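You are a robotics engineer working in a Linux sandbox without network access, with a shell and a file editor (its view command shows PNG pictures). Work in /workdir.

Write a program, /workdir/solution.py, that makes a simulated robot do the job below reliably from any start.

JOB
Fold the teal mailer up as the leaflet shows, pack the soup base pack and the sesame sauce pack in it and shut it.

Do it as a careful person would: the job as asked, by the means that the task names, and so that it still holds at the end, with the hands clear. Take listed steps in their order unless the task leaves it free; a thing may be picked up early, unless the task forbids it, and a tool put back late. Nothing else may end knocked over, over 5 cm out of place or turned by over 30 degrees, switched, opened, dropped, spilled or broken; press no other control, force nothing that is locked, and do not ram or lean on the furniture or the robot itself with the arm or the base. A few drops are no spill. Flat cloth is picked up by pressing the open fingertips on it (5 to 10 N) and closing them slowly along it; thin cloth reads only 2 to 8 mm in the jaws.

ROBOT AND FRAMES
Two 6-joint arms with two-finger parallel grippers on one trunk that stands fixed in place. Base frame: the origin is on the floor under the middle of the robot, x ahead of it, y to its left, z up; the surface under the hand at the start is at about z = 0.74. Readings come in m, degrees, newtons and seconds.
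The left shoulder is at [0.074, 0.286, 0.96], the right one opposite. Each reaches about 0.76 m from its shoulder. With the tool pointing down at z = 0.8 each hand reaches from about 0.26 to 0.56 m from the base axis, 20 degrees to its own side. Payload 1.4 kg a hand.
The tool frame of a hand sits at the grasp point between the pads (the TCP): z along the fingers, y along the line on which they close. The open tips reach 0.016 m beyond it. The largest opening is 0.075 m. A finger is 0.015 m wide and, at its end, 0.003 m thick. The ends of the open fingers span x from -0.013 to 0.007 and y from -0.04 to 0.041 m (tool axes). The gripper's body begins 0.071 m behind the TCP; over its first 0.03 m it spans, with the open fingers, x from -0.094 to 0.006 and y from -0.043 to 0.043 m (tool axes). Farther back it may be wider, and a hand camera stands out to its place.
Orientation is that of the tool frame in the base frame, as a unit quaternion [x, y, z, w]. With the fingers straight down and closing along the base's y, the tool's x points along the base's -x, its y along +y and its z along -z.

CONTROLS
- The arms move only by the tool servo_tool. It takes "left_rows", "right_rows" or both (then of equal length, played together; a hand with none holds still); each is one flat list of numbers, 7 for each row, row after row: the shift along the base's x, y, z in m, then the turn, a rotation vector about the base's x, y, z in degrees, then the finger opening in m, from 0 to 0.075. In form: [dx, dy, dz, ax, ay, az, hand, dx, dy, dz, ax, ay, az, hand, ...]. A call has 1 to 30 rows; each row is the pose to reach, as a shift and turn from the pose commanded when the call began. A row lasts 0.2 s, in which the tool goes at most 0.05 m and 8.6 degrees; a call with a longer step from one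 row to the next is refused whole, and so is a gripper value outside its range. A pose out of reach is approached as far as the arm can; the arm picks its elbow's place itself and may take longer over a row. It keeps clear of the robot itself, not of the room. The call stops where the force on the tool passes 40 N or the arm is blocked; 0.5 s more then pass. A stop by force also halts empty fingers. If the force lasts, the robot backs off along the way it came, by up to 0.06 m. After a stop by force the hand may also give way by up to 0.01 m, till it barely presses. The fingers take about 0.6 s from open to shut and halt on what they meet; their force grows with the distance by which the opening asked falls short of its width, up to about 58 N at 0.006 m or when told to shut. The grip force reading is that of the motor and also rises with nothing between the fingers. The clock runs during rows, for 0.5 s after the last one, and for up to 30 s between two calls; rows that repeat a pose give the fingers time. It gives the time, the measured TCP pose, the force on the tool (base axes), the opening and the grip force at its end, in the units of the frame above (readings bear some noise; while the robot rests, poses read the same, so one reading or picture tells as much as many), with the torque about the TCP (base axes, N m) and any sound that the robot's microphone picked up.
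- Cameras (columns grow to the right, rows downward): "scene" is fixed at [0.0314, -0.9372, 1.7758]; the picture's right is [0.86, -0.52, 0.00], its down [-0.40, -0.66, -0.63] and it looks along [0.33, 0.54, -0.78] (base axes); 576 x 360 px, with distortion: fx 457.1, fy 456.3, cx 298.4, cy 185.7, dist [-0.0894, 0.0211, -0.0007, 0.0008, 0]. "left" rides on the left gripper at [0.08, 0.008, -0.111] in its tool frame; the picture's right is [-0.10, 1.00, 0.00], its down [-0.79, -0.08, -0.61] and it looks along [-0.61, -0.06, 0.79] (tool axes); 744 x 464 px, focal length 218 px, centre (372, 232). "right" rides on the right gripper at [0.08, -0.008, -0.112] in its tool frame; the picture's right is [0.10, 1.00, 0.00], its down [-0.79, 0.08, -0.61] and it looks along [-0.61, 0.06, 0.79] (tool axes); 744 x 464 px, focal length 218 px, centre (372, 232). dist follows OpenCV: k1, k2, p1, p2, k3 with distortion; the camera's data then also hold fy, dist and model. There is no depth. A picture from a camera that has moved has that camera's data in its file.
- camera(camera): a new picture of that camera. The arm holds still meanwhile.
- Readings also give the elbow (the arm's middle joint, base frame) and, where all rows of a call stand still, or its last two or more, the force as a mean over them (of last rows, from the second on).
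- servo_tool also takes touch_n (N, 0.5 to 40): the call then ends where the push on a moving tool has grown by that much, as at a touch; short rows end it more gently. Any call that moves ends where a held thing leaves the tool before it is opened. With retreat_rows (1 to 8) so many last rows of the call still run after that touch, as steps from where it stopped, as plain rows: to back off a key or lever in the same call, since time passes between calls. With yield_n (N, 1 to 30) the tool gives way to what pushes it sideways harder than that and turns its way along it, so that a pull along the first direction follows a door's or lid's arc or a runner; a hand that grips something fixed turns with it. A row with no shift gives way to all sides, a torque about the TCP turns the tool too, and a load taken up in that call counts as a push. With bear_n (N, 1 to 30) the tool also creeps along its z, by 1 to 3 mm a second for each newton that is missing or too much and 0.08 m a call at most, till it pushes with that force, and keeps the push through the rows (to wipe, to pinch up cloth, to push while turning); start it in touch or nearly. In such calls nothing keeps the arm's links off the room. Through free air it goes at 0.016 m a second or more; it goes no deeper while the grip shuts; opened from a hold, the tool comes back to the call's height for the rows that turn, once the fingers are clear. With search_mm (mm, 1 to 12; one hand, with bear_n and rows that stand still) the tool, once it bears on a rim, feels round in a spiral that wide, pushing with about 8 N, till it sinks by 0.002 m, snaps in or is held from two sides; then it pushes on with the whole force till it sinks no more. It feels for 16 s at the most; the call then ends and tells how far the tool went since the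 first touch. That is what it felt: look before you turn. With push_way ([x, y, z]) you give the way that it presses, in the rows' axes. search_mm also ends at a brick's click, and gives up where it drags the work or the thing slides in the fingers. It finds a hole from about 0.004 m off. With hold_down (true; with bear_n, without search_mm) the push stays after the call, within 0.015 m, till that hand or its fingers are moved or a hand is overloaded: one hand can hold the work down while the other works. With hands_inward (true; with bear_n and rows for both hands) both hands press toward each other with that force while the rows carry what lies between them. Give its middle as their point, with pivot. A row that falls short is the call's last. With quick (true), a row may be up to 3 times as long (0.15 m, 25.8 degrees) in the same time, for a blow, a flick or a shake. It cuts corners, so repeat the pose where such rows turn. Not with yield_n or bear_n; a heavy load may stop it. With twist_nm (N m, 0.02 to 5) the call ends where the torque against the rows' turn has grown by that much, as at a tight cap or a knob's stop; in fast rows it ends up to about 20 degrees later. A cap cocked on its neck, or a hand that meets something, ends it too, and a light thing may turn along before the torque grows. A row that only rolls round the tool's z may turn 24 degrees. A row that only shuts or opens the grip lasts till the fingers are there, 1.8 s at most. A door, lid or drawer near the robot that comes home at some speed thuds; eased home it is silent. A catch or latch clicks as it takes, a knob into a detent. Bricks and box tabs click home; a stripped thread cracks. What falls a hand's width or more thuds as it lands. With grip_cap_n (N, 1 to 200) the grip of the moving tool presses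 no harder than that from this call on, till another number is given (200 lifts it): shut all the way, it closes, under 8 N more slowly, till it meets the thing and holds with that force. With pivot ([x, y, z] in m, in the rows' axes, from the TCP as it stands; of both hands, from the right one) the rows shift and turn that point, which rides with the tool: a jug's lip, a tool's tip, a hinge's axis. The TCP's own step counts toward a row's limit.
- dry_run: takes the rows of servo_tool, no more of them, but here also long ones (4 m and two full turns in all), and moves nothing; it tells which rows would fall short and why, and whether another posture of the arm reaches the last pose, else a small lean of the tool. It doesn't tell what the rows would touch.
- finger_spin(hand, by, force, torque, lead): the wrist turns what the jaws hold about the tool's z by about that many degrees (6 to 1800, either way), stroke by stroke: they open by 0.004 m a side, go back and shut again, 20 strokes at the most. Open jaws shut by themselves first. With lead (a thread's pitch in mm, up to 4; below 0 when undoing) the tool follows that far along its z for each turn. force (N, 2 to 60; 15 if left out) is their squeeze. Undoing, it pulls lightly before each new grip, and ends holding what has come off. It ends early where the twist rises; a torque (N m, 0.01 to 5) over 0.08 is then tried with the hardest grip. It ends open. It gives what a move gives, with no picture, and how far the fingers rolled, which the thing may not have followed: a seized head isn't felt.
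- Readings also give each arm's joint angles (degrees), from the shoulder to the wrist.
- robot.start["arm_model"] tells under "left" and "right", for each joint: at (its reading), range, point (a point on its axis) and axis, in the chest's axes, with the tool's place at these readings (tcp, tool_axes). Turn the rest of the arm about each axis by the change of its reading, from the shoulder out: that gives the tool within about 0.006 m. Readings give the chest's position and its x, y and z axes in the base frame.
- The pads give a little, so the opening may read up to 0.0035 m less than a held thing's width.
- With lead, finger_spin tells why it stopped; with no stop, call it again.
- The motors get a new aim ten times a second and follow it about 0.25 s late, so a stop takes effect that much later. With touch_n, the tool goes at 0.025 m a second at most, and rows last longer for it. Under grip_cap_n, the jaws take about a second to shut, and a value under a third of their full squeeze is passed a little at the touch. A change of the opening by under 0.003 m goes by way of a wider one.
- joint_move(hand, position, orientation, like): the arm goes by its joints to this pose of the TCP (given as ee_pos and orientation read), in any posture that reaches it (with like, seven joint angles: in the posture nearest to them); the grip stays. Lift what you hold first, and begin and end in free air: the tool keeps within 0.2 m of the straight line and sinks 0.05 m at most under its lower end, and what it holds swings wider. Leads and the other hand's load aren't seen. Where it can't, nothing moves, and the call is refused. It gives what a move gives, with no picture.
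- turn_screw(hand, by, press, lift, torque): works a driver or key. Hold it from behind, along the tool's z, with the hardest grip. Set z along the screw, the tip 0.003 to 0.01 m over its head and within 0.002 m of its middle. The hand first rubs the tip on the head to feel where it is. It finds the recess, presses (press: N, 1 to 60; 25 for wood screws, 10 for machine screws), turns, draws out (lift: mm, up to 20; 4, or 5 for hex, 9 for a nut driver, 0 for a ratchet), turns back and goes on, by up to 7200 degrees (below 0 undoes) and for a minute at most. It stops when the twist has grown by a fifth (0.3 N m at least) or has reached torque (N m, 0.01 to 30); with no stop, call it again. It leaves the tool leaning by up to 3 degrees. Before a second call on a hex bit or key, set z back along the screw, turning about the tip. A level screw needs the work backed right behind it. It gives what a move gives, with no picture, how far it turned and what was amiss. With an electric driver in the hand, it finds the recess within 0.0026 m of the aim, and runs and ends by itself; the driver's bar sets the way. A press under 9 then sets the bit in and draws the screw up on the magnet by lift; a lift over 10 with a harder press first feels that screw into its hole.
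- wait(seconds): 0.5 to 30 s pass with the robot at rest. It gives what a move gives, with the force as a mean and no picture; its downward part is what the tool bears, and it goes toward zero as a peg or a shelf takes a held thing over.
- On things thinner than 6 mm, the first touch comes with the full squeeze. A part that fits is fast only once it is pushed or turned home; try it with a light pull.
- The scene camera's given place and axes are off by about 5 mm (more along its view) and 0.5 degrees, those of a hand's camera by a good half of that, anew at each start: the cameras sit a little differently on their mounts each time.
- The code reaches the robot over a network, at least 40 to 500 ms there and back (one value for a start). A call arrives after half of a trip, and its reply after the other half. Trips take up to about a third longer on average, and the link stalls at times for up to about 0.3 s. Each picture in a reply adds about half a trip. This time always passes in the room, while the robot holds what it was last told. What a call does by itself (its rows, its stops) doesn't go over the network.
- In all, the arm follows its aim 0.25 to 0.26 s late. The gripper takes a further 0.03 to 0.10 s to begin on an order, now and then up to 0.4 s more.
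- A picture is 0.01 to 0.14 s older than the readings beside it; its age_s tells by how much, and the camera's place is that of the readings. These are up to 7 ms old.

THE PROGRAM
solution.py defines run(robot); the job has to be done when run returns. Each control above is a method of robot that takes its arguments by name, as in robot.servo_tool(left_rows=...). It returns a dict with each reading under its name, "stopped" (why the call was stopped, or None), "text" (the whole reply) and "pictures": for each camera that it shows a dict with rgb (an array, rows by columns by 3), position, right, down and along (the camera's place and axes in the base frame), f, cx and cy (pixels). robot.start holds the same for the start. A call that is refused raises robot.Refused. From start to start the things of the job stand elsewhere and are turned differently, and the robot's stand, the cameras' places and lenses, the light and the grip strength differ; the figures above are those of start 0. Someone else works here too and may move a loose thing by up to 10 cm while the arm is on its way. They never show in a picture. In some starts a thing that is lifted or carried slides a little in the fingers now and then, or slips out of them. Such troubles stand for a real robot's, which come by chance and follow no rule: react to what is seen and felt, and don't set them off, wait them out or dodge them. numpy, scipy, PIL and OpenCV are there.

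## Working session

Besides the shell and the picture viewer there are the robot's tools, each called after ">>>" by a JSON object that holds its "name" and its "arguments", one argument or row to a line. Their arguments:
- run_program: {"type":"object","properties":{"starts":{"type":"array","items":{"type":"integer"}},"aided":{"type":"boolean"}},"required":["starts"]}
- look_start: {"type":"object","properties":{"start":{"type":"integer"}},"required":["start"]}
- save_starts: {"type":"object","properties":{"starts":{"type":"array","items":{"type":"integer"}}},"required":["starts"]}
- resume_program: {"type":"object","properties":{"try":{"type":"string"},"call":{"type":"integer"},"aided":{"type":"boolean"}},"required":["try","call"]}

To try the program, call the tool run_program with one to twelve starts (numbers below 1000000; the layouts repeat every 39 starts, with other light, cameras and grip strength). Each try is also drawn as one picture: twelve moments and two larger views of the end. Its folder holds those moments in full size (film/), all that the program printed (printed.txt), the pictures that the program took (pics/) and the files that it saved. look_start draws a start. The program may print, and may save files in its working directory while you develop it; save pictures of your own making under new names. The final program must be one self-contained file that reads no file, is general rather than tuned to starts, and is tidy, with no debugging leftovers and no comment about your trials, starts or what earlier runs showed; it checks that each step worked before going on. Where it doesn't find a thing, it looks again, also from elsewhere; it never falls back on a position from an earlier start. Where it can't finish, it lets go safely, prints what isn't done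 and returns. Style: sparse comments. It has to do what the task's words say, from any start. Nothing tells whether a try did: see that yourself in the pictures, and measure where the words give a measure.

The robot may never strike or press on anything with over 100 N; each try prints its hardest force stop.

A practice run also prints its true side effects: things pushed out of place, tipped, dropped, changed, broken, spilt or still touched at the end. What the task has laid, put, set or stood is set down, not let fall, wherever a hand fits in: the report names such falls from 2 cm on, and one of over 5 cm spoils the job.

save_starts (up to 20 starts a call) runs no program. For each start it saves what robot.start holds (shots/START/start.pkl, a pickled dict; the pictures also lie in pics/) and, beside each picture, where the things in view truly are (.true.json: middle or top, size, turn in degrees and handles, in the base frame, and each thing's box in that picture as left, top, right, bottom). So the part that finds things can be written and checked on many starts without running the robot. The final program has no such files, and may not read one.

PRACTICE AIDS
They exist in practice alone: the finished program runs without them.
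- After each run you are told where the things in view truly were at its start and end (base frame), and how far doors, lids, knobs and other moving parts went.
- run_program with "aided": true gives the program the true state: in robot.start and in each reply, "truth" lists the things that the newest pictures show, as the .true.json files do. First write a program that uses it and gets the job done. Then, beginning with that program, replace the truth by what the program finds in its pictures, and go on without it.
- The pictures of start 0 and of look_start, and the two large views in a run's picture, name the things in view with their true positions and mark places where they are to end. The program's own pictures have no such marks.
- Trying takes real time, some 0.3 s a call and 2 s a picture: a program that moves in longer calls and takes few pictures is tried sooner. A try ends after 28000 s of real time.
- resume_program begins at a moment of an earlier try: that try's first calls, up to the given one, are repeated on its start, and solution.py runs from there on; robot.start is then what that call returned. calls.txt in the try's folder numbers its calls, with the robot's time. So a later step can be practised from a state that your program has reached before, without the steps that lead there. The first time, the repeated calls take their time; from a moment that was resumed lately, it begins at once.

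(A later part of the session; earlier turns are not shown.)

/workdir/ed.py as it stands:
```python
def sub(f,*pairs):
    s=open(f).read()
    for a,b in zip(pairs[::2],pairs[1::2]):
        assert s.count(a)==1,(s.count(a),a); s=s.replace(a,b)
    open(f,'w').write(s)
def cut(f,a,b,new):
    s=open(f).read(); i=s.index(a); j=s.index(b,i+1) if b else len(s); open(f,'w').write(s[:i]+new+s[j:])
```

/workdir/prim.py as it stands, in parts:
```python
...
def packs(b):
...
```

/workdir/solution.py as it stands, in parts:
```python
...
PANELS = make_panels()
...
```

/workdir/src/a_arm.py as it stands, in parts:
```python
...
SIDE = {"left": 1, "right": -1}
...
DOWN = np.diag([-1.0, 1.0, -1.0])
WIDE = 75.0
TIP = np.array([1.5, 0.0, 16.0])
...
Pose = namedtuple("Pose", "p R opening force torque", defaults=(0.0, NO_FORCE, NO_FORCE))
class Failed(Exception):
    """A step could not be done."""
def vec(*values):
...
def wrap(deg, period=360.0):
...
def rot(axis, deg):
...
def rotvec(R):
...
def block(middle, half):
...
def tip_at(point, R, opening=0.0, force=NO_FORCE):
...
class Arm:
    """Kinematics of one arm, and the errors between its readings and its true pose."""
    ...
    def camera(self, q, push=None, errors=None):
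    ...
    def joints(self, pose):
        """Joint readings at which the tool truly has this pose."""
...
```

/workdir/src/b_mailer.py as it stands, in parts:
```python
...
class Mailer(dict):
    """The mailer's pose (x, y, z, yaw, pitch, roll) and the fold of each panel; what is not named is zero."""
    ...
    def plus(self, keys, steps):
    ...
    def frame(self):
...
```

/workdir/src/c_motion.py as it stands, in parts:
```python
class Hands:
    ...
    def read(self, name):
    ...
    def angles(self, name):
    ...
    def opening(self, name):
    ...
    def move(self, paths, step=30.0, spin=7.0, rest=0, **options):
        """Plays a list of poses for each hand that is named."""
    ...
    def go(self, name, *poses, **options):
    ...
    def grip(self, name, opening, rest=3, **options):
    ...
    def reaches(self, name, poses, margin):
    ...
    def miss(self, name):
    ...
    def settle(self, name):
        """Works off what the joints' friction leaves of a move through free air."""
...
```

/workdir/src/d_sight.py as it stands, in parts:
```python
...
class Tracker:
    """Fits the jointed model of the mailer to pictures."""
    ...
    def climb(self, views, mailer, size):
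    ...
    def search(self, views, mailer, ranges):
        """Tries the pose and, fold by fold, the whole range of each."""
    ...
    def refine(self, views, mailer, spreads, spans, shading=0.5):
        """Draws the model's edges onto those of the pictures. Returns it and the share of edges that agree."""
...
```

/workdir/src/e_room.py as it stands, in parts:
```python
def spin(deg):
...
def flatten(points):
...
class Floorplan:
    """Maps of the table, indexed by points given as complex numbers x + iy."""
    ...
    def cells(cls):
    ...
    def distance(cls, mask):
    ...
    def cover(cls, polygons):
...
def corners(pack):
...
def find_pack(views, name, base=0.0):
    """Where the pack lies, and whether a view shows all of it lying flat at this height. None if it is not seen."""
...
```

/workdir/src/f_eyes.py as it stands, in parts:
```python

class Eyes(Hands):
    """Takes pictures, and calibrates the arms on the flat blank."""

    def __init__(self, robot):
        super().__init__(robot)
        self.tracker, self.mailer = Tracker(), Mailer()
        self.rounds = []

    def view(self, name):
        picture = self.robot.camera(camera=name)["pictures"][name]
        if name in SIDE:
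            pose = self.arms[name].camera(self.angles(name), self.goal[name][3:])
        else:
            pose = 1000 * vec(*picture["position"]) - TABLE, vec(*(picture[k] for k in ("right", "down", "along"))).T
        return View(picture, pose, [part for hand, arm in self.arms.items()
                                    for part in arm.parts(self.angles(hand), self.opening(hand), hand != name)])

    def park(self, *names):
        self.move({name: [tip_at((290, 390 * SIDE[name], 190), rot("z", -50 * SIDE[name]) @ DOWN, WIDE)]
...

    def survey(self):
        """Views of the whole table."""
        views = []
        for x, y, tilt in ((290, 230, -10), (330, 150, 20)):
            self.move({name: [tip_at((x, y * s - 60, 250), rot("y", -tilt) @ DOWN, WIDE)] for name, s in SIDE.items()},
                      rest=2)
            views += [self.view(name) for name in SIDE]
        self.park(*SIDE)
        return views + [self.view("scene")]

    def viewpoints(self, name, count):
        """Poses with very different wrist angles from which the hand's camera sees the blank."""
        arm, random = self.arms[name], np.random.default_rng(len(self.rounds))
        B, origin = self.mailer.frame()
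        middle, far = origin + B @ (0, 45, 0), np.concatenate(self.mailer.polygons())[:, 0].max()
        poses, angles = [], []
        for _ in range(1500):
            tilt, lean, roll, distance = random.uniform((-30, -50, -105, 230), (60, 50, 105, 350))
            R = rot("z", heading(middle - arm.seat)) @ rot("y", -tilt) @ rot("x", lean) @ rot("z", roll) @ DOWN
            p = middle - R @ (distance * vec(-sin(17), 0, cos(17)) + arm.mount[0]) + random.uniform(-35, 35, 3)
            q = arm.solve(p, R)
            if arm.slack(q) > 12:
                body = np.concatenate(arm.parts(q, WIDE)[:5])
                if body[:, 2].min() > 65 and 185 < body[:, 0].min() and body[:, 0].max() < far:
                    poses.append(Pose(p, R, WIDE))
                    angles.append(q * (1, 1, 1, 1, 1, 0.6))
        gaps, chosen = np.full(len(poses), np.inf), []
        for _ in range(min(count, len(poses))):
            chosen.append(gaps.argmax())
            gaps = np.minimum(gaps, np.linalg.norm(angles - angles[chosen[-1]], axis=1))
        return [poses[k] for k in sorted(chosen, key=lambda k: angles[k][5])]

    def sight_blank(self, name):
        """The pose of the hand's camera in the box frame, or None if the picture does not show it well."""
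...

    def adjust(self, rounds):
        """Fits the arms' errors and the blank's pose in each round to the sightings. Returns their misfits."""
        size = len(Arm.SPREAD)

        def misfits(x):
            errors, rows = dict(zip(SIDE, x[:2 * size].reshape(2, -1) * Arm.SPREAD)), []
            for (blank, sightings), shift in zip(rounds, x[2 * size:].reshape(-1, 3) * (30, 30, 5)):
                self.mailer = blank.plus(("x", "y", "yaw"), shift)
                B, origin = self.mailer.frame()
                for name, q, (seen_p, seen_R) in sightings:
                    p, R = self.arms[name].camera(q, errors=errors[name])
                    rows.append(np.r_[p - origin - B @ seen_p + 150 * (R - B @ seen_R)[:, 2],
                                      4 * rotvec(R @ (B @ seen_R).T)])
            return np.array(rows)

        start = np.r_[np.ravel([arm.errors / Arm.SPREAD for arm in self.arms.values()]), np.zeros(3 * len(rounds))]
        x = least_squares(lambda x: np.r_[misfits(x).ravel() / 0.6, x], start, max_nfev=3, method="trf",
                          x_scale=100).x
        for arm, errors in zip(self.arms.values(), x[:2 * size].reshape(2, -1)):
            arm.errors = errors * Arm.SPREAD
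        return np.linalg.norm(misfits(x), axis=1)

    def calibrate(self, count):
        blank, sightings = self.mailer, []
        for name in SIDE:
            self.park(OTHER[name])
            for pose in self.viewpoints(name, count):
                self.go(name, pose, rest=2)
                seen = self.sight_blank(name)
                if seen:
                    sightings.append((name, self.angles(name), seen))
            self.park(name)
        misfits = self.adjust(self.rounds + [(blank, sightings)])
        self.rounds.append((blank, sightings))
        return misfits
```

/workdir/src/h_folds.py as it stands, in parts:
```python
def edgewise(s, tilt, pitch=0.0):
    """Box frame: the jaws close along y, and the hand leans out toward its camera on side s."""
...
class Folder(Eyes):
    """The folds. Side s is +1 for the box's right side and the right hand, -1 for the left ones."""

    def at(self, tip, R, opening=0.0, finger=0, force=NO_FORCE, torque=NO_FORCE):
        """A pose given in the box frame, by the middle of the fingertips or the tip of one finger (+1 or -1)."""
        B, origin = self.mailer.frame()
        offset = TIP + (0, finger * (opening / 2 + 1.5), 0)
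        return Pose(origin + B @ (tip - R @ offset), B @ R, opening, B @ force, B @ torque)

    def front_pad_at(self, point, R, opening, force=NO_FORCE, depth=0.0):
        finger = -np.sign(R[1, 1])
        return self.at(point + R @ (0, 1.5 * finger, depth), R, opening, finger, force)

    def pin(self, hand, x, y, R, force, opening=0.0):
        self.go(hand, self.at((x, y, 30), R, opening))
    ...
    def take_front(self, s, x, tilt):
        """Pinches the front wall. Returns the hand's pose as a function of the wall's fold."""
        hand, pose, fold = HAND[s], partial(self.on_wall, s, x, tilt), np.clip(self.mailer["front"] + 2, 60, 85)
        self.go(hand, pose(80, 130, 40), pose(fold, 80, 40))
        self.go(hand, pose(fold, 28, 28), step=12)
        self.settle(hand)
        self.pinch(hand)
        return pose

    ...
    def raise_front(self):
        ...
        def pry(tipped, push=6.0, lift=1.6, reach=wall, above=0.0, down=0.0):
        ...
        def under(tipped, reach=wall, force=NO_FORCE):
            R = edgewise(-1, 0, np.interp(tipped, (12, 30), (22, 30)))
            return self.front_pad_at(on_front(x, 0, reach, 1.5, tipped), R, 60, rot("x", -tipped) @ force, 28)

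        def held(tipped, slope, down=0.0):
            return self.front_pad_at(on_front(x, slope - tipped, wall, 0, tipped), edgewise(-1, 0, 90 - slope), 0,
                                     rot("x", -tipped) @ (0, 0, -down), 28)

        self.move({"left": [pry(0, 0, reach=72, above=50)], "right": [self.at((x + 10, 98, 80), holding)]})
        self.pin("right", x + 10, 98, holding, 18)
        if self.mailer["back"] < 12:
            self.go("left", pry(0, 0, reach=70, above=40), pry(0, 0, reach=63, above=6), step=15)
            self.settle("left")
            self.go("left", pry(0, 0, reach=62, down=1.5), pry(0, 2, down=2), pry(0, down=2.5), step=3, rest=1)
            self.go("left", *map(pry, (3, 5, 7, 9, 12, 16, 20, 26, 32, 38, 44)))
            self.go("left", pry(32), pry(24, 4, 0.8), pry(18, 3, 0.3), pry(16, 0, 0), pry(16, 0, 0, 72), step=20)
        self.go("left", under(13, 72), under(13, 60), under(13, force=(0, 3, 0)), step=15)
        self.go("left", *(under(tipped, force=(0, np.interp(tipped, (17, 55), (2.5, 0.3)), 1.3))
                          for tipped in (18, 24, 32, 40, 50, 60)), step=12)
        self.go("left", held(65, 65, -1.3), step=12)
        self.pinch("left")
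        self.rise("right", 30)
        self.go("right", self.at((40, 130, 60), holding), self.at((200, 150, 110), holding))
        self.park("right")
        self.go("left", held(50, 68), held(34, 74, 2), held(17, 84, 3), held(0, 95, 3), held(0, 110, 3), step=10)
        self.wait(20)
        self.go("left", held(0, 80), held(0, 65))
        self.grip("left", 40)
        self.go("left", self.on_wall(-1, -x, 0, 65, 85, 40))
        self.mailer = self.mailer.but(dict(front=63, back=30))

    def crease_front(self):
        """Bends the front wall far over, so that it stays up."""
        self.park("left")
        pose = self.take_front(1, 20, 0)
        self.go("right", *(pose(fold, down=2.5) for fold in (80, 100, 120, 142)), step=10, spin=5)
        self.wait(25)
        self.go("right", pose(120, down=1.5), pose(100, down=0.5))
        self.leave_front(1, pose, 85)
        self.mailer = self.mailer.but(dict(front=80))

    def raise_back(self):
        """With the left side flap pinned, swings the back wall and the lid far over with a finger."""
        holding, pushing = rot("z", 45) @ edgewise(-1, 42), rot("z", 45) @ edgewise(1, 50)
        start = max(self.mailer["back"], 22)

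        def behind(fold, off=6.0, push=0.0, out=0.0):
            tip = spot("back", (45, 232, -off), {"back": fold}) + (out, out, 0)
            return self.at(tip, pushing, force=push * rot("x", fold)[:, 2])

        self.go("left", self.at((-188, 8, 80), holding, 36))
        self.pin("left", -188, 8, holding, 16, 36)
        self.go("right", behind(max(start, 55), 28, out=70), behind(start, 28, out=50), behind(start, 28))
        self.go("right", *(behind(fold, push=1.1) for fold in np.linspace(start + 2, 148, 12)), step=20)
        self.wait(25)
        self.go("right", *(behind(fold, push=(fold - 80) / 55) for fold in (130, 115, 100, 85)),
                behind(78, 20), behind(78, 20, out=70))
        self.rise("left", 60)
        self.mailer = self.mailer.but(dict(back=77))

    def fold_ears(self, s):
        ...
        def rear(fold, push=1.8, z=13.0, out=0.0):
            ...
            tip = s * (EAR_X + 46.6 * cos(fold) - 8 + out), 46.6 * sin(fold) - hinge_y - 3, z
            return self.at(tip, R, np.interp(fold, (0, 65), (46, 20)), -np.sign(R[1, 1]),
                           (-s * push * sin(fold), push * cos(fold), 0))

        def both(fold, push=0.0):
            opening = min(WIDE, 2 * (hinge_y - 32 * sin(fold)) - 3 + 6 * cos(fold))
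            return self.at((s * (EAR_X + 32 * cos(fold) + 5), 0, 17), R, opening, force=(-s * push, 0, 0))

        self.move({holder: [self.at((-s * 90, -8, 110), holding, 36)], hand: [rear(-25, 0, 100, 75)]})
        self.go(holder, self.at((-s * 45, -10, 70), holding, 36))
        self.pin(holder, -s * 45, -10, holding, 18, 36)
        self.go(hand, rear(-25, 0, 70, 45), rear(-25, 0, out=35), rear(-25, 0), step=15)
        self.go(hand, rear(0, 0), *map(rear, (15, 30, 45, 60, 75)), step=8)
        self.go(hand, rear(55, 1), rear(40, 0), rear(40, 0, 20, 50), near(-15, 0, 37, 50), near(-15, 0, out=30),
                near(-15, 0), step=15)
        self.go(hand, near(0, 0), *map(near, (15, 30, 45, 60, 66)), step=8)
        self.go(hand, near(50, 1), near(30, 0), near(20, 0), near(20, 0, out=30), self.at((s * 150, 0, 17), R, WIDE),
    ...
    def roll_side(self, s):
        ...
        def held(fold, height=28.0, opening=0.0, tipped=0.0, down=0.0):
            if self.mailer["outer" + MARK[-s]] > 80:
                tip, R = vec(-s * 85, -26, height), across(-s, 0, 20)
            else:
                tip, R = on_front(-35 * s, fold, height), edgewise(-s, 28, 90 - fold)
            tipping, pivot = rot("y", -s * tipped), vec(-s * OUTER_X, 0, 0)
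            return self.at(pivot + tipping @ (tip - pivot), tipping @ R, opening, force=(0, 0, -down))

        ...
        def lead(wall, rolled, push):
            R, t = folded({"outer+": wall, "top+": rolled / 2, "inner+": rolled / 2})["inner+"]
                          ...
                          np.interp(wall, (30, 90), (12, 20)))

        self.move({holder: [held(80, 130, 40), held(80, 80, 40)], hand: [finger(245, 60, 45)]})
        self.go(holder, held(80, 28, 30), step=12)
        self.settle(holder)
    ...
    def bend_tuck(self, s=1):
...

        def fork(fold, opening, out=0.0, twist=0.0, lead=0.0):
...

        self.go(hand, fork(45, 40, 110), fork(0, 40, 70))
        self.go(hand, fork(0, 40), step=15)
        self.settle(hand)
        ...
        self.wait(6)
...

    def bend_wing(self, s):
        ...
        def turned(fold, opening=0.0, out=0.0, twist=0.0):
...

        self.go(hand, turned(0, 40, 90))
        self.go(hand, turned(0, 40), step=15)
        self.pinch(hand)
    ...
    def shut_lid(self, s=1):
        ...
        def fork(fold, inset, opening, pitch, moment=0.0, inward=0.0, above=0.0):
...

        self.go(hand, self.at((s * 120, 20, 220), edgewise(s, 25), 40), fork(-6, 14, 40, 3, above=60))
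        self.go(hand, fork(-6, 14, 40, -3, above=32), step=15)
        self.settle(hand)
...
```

```bash
cd /workdir && cat > /tmp/e.py <<'E'
from ed import *
f='src/f_eyes.py'
sub(f,'''class Eyes(Hands):
    """Takes pictures, and calibrates the arms on the flat blank."""

    def __init__(self, robot):
        super().__init__(robot)
        self.tracker, self.mailer = Tracker(), Mailer()
        self.rounds = []
''','''class Eyes(Hands):
    """Takes pictures, calibrates the arms on the flat blank and keeps track of the mailer."""

    # Where both hands look at the mailer from: ahead of it, to its side, height, lean and pitch.
    LOOKOUTS = ((-20, 190, 150, 50, 0), (-50, 125, 225, 22, 8), (-80, 180, 110, 60, 25), (40, 160, 230, 35, -20))

    def __init__(self, robot):
        super().__init__(robot)
        self.tracker, self.mailer = Tracker(), Mailer()
        self.rounds, self.random = [], np.random.default_rng(0)
''',
'''    def survey(self):
        """Views of the whole table."""
        views = []
        for x, y, tilt in ((290, 230, -10), (330, 150, 20)):
            self.move({name: [tip_at((x, y * s - 60, 250), rot("y", -tilt) @ DOWN, WIDE)] for name, s in SIDE.items()},
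                      rest=2)
            views += [self.view(name) for name in SIDE]
        self.park(*SIDE)
        return views + [self.view("scene")]
''','''    def aside(self, name, pose):
        """The pose moved out to the hand's own side of the mailer, where the hand can turn freely."""
        _, y, z = pose.p + pose.R @ TIP - (0, self.mailer["y"], 0)
        shift = vec(0, SIDE[name] * max(0, 200 - SIDE[name] * y), max(0, 130 - z))
        options = [Pose(pose.p + share * shift, pose.R, pose.opening) for share in (1, 0.75, 0.5, 0.25)]
        return next((option for option in options if self.reaches(name, [option], 2)), pose)

    def enter(self, poses, **options):
        """Takes hands to new poses by way of the free room beside the mailer."""
        self.move({name: [self.aside(name, self.goal[name]), self.aside(name, pose), pose]
                   for name, pose in poses.items()}, **options)

    def survey(self, shift=0.0):
        """Views of the whole table."""
        views = []
        for x, y, tilt in ((290, 230, -10), (330, 150, 20)):
            self.move({name: [tip_at((x, y * s - 60 + shift, 250), rot("y", -tilt) @ DOWN, WIDE)]
                       for name, s in SIDE.items()}, rest=2)
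            views += [self.view(name) for name in SIDE]
        self.park(*SIDE)
        return views + [self.view("scene")]

    def look(self, ranges, pairs=2):
        """Finds the mailer's pose and its folds. Those in ranges may have changed by much."""
        x, y = np.clip((self.mailer["x"], self.mailer["y"]), (340, -150), (430, 50))
        views = []
        for ahead, out, height, lean, pitch in self.LOOKOUTS:
            poses = {name: tip_at((x + ahead, y + s * out, height), rot("y", -pitch) @ rot("x", -s * lean) @ DOWN, WIDE)
                     for name, s in SIDE.items()}
            self.enter(poses, rest=2)
            views += [self.view(name) for name in SIDE]
            if len(views) >= 2 * pairs:
                fit, agreement = self.tracker.fit(views, self.mailer, ranges, wide=len(views) > 2 * pairs)
                if agreement > 0.6:
                    break
        self.park(*SIDE)
        if agreement < 0.45:
            raise Failed("the mailer is not to be made out")
        self.mailer = fit
''',
'''        arm, random = self.arms[name], np.random.default_rng(len(self.rounds))
        B, origin = self.mailer.frame()
''','''        arm, random, (B, origin) = self.arms[name], self.random, self.mailer.frame()
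''')
cut(f,'    def adjust(self',None,'''    def adjust(self, rounds):
        """Fits the arms' errors and the blank's pose in each round. Returns the errors and each sighting's misfit."""
        size = 2 * len(Arm.SPREAD)

        def errors(x):
            return dict(zip(SIDE, x[:size].reshape(2, -1) * Arm.SPREAD))

        def misfits(x):
            rows = []
            for (blank, sightings), shift in zip(rounds, x[size:].reshape(-1, 3) * (30, 30, 5)):
                B, origin = blank.plus(("x", "y", "yaw"), shift).frame()
                for name, q, (seen_p, seen_R) in sightings:
                    p, R = self.arms[name].camera(q, errors=errors(x)[name])
                    rows.append(np.r_[p - origin - B @ seen_p + 150 * (R - B @ seen_R)[:, 2],
                                      4 * rotvec(R @ (B @ seen_R).T)])
            return np.array(rows)

        start = np.r_[np.ravel([arm.errors / Arm.SPREAD for arm in self.arms.values()]), np.zeros(3 * len(rounds))]
        x = least_squares(lambda x: np.r_[misfits(x).ravel() / 0.6, x], start, max_nfev=3, x_scale=100).x
        return errors(x), np.linalg.norm(misfits(x), axis=1)

    def calibrate(self, count=12):
        sightings = []
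        for name in SIDE:
            for pose in self.viewpoints(name, count):
                try:
                    self.go(name, pose, rest=2)
                except Failed:
                    continue
                seen = self.sight_blank(name)
                if seen:
                    sightings.append((name, self.angles(name), seen))
            self.park(name)
        for _ in range(4):
            if min([name for name, *_ in sightings].count(name) for name in SIDE) < count / 2:
                break
            rounds = self.rounds + [(self.mailer, sightings)]
            errors, misfits = self.adjust(rounds)
            misfits = misfits[-len(sightings):]
            if misfits.max() < 3.5:
                self.rounds = rounds
                for name, arm in self.arms.items():
                    arm.errors = errors[name]
                return
            del sightings[misfits.argmax()]
        raise Failed("the sightings of the blank do not agree")
''')
f='src/d_sight.py'
open(f,'a').write('''
    def fit(self, views, mailer, ranges, wide=False):
        """The best fit from near the expected pose or, if wide, from all round it, and its agreement."""
        starts = [mailer]
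        if wide:
            starts += [self.climb(views, mailer.plus(("x", "y", "yaw"), step), 40)
                       for step in ((0, 0, 30), (0, 0, -30), (70, 0, 0), (-70, 0, 0), (0, 70, 0), (0, -70, 0))]
        guess = max((self.search(views, start, ranges) for start in starts), key=partial(self.score, views))
        spreads = dict(x=10, y=10, yaw=4, **{name: 8 for name in PANELS if name in ranges or guess[name]})
        return self.refine(views, guess, spreads, (6, 4, 2.5, 2.5))
''')
f='src/h_folds.py'
sub(f,'''-1 for the left ones."""
''','''-1 for the left ones."""

    def __init__(self, robot):
        super().__init__(robot)
        self.locked = set()
''',
'''        self.go(hand, pose(80, 130, 40), pose(fold, 80, 40))
''','''        self.enter({hand: pose(75, 125, 40)})
        self.go(hand, pose(fold, 80, 40))
''',
'''        self.move({"left": [pry(0, 0, reach=72, above=50)], "right": [self.at((x + 10, 98, 80), holding)]})
''','''        self.enter({"left": pry(0, 0, reach=72, above=70), "right": self.at((x + 10, 98, 80), holding)})
''',
'''        self.go("left", held(50, 68), held(34, 74, 2), held(17, 84, 3), held(0, 95, 3), held(0, 110, 3), step=10)
''','''        beyond = [pose for pose in (held(0, fold, 3) for fold in (100, 105, 110)) if self.reaches("left", [pose], 0)]
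        self.go("left", held(50, 68), held(34, 74, 2), held(17, 84, 3), held(0, 95, 3), *beyond, step=10)
''',
'''        self.park("left")
        pose = self.take_front(1, 20, 0)''','''        pose = self.take_front(1, 20, 0)''',
'''        self.go("left", self.at((-188, 8, 80), holding, 36))
        self.pin("left", -188, 8, holding, 16, 36)
        self.go("right", behind(max(start, 55), 28, out=70), behind(start, 28, out=50), behind(start, 28))
''','''        self.enter({"left": self.at((-188, 8, 80), holding, 36), "right": behind(max(start, 55), 28, out=70)})
        self.pin("left", -188, 8, holding, 16, 36)
        self.go("right", behind(start, 28, out=50), behind(start, 28))
''',
'rot("z", 45) @ edgewise(-1, 42), rot("z", 45)','rot("z", 35) @ edgewise(-1, 42), rot("z", 45)',
'''self.move({holder: [self.at((-s * 90, -8, 110), holding, 36)], hand: [rear(-25, 0, 100, 75)]})''',
'''self.enter({holder: self.at((-s * 90, -8, 110), holding, 36), hand: rear(-25, 0, 100, 75)})''',
'''        self.move({holder: [held(80, 130, 40), held(80, 80, 40)], hand: [finger(245, 60, 45)]})
''','''        self.enter({holder: held(80, 130, 40), hand: finger(245, 60, 45)})
        self.go(holder, held(80, 80, 40))
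''',
'if self.mailer["outer" + MARK[-s]] > 80:','if -s in self.locked:',
'''        self.go(hand, fork(45, 40, 110), fork(0, 40, 70))
''','''        self.enter({hand: fork(45, 40, 110)})
        self.go(hand, fork(0, 40, 70))
''',
'''        self.go(hand, turned(0, 40, 90))
''','''        self.enter({hand: turned(0, 40, 90)})
''',
'''        self.go(hand, self.at((s * 120, 20, 220), edgewise(s, 25), 40), fork(-6, 14, 40, 3, above=60))
''','''        self.enter({hand: self.at((s * 120, 20, 220), edgewise(s, 25), 40)})
        self.go(hand, fork(-6, 14, 40, 3, above=60))
''')
E
PYTHONPATH=. python3 /tmp/e.py
cat > src/i_table.py <<'E'


Grasp = namedtuple("Grasp", "hand flip tilt")


def over(z, height, R, opening=0.0, push=0j, down=0.0):
    return tip_at((z.real, z.imag, height), R, opening, (push.real, push.imag, -down))


def taking(pack, grasp, height, opening=0.0):
    """The pose of a hand that takes the pack across its width and leans along it."""
    yaw = pack.yaw + grasp.flip
    place = pack.place - spin(yaw) * np.interp(grasp.tilt, (20, 42), (0, 22))
    return over(place, height, rot("z", yaw) @ rot("y", -grasp.tilt) @ DOWN, opening)


class Mover(Folder):
    """Moves the packs and the flat blank about on the table."""

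    PARKED, LOW = -350, 34

    def __init__(self, robot):
        super().__init__(robot)
        self.table, self.packs = None, {}

    def find_packs(self, names):
        for shift in (0, -110, 110):
            views = self.survey(shift)
            self.table = self.table or Floorplan(views, self.mailer)
            found = {name: find_pack(views, name) for name in names}
            self.packs.update({name: pack for name, (pack, _) in found.items() if pack})
            names = [name for name, (_, whole) in found.items() if not whole]
            if not names:
                break
        for name in set(names) - set(self.packs):
            raise Failed(f"the {name} is nowhere to be seen")

    def bearing(self, hand, z):
        return np.angle(z - flatten(self.arms[hand].seat), deg=True)

    def from_packs(self, but=None):
        return Floorplan.distance(Floorplan.cover(corners(pack) for name, pack in self.packs.items() if name != but))

    def fits(self, hand, pose, from_packs):
        """Whether the hand gets down to this pose clear of the table, the robot, the clutter and the other pack."""
        arm = self.arms[hand]
        if not self.reaches(hand, [pose, pose._replace(p=pose.p + (0, 0, 85))], 3):
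            return False
        parts = arm.parts(arm.joints(pose), pose.opening)
        body, tips = np.concatenate(parts[2:5]), pose.p + block((-6, 0, 4), (14, pose.opening / 2 + 7, 12)) @ pose.R.T
        points = np.r_[body, tips]
        z, height = flatten(points), points[:, 2]
        return (body[:, 2].min() > 6 and z[height < 140].real.min() > 170
                and Floorplan.read(self.table.clear, z - 0.45 * height).min() > 8
                and Floorplan.read(from_packs, z[height < 24]).min() > 0)

    def grasps(self, hand, pack, from_packs, tilts=(8, 0, 20, -10, 30, -22, 42)):
        options = (Grasp(hand, flip, tilt) for tilt in tilts for flip in
                   sorted((0, 180), key=lambda flip: abs(wrap(pack.yaw + flip - self.bearing(hand, pack.place)))))
        return (grasp for grasp in options if self.fits(hand, taking(pack, grasp, 5, WIDE), from_packs))

    def places(self, hand, from_packs):
        """Where the right hand may park a pack, or where the left one may leave it for the right; best first."""
        z, polygons = Floorplan.cells(), [flatten(polygon) for polygon in self.mailer.polygons()]
        margins = [self.table.on_table - 55, self.table.clear - 70, from_packs - 70, z.real - 250]
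        for name in {hand, "right"}:
            margins.append(115 - np.abs(np.abs(z - flatten(self.arms[name].seat)) - 385))
        if hand == "right":
            margins += [Floorplan.distance(Floorplan.cover(polygons)) - 90, self.PARKED - 30 - z.imag]
        else:
            margins.append(Floorplan.distance(Floorplan.cover(polygons[:1])) - 35)
        score = np.minimum(np.min(margins, 0), 25) - 0.05 * np.abs(z - (420 - 450j if hand == "right" else 380))
        for _ in range(6):
            place = z.flat[score.argmax()]
            score[np.abs(z - place) < 25] = -np.inf
            yield Pack(place, self.bearing(hand, place))

    def pick(self, name, grasp):
        """Looks at the pack from close above, then takes it."""
        hand, expected = grasp.hand, self.packs[name]
        self.go(hand, taking(expected, grasp, 90, WIDE), rest=2)
        pack, whole = find_pack([self.view(hand)], name)
        if not whole or abs(pack.place - expected.place) > 20 or abs(wrap(pack.yaw - expected.yaw, 180)) > 12:
            raise Failed(f"the {name} is not where it was")
        pack = self.packs[name] = pack._replace(yaw=expected.yaw + wrap(pack.yaw - expected.yaw, 180))
        self.go(hand, taking(pack, grasp, 32, WIDE))
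        self.settle(hand)
        self.go(hand, taking(pack, grasp, 5, WIDE), step=10)
        self.grip(hand, 0, rest=5, grip_cap_n=12)
        self.carrying = True
        self.carry(hand, taking(pack, grasp, self.LOW))

    def carry(self, hand, *poses, step=20.0):
        for pose in poses:
            if abs(self.opening(hand) - PACK_SIZE[1]) > 8:
                raise Failed("the pack is not between the fingers")
            self.go(hand, pose, step=step)

    def let_go(self, hand, opening):
        self.carry(hand, self.goal[hand])
        self.carrying = False
        self.grip(hand, opening, grip_cap_n=200)

    def rake(self, name):
        """Draws a pack that no hand can take toward the nearer arm."""
        pack = self.packs[name]
        hand = "left" if pack.place.imag > 0 else "right"
        bearing = self.bearing(hand, pack.place)
        R, out = rot("z", bearing) @ rot("y", -42) @ DOWN, spin(bearing)
        beyond = ((corners(pack) - pack.place) / out).real.max() + 14
        start = next((z for z in pack.place + out * np.arange(beyond, -35, -5)
                      if self.reaches(hand, [over(z, 3, R, 30, down=3)], 0)
                      and Floorplan.read(self.table.clear, z) > 15), None)
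        if start is None:
            raise Failed(f"the {name} is out of reach")
        self.go(hand, over(start - 40 * out, 70, R, 30), over(start, 40, R, 30))
        self.go(hand, over(start, 3, R, 30, down=3), over(start - 110 * out, 3, R, 30, -3 * out, 3), step=8)
        self.go(hand, over(start - 105 * out, 5, R, 30), over(start - 105 * out, 80, R, 30))

    def ferry(self, name):
        """Takes the pack one stage toward the free part of the table on the right."""
        from_packs = self.from_packs(name)
        for hand in ("right", "left"):
            for grasp in self.grasps(hand, self.packs[name], from_packs):
                for place in self.places(hand, from_packs):
                    for putting in self.grasps(hand, place, from_packs, [grasp.tilt]):
                        self.pick(name, grasp)
                        self.carry(hand, taking(place, putting, self.LOW))
                        self.carry(hand, taking(place, putting, 5), step=8)
                        self.let_go(hand, WIDE)
                        self.go(hand, taking(place, putting, 90, WIDE), rest=2)
                        self.packs[name] = find_pack([self.view(hand)], name)[0] or self.packs[name]
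                        return self.park(hand)
        self.rake(name)
        self.park(*SIDE)
        self.find_packs([name])

    def pack_in(self, name, level):
        def inside(x, y, z, pitch=9.0, opening=0.0):
            return self.at((x, y, z), edgewise(1, grasp.tilt, pitch), opening)

        grasp = next(self.grasps("right", self.packs[name], self.from_packs(name), (8, 0, 20)), None)
        if not grasp:
            return self.ferry(name)
        self.pick(name, grasp)
        self.carry("right", inside(175, -15, self.LOW, 0), inside(165, -15, 80), inside(0, -13, 78))
        self.carry("right", inside(0, 3, 11 + PACK_SIZE[2] * level), step=8)
        self.let_go("right", 62)
        self.go("right", inside(0, -13, 75, opening=62), inside(0, -30, 100, opening=62))

    def shove(self, track):
        hand = "left" if track.imag.mean() > 0 else "right"

        def finger(z, height, push=0j, down=0.0):
            lean = np.interp(abs(z - flatten(self.arms[hand].seat)), (400, 550), (0, 24))
            R = rot("z", self.bearing(hand, z)) @ rot("y", -lean) @ rot("z", -90 * SIDE[hand]) @ DOWN
            return over(z, height, R, 0.0, push, down)

        ways = np.gradient(track) / np.abs(np.gradient(track))
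        self.go(hand, finger(track[0], 50))
        self.go(hand, finger(track[0], 6), finger(track[0], 0, down=2), step=15)
        self.go(hand, *(finger(z, 0, 2 * way, 2) for z, way in zip(track[1:], ways[1:])), step=8)
        short = np.clip(-(flatten(self.miss(hand)) / ways[-1]).real, 0, 15)
        self.go(hand, finger(track[-1] + short * ways[-1], 0, 2 * ways[-1], 2), step=8, rest=2)
        self.go(hand, finger(track[-1] - 6 * ways[-1], 1), finger(track[-1] - 6 * ways[-1], 60))

    def workplace(self, ideal, yaw, supported, free):
        """The place nearest to the ideal at which some box points are over the table and others clear of clutter."""
        z = Floorplan.cells()
        z = z[np.abs(z - ideal) < 55][:, None]
        lack = np.c_[15 - Floorplan.read(self.table.on_table, z + spin(yaw) * np.array(supported)),
                     20 - Floorplan.read(self.table.clear, z + spin(yaw) * np.array(free))]
        return z[np.argmin(np.abs(z[:, 0] - ideal) + 4 * np.maximum(lack, 0).max(1)), 0], yaw
E
grep -n "def plan\|self.plan" src/*.py
```

```text
src/c_motion.py:33:    def plan(self, paths, step, spin):
src/c_motion.py:69:        rows = self.rows({name: plan + plan[-1:] * rest for name, plan in self.plan(paths, step, spin).items()})
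```

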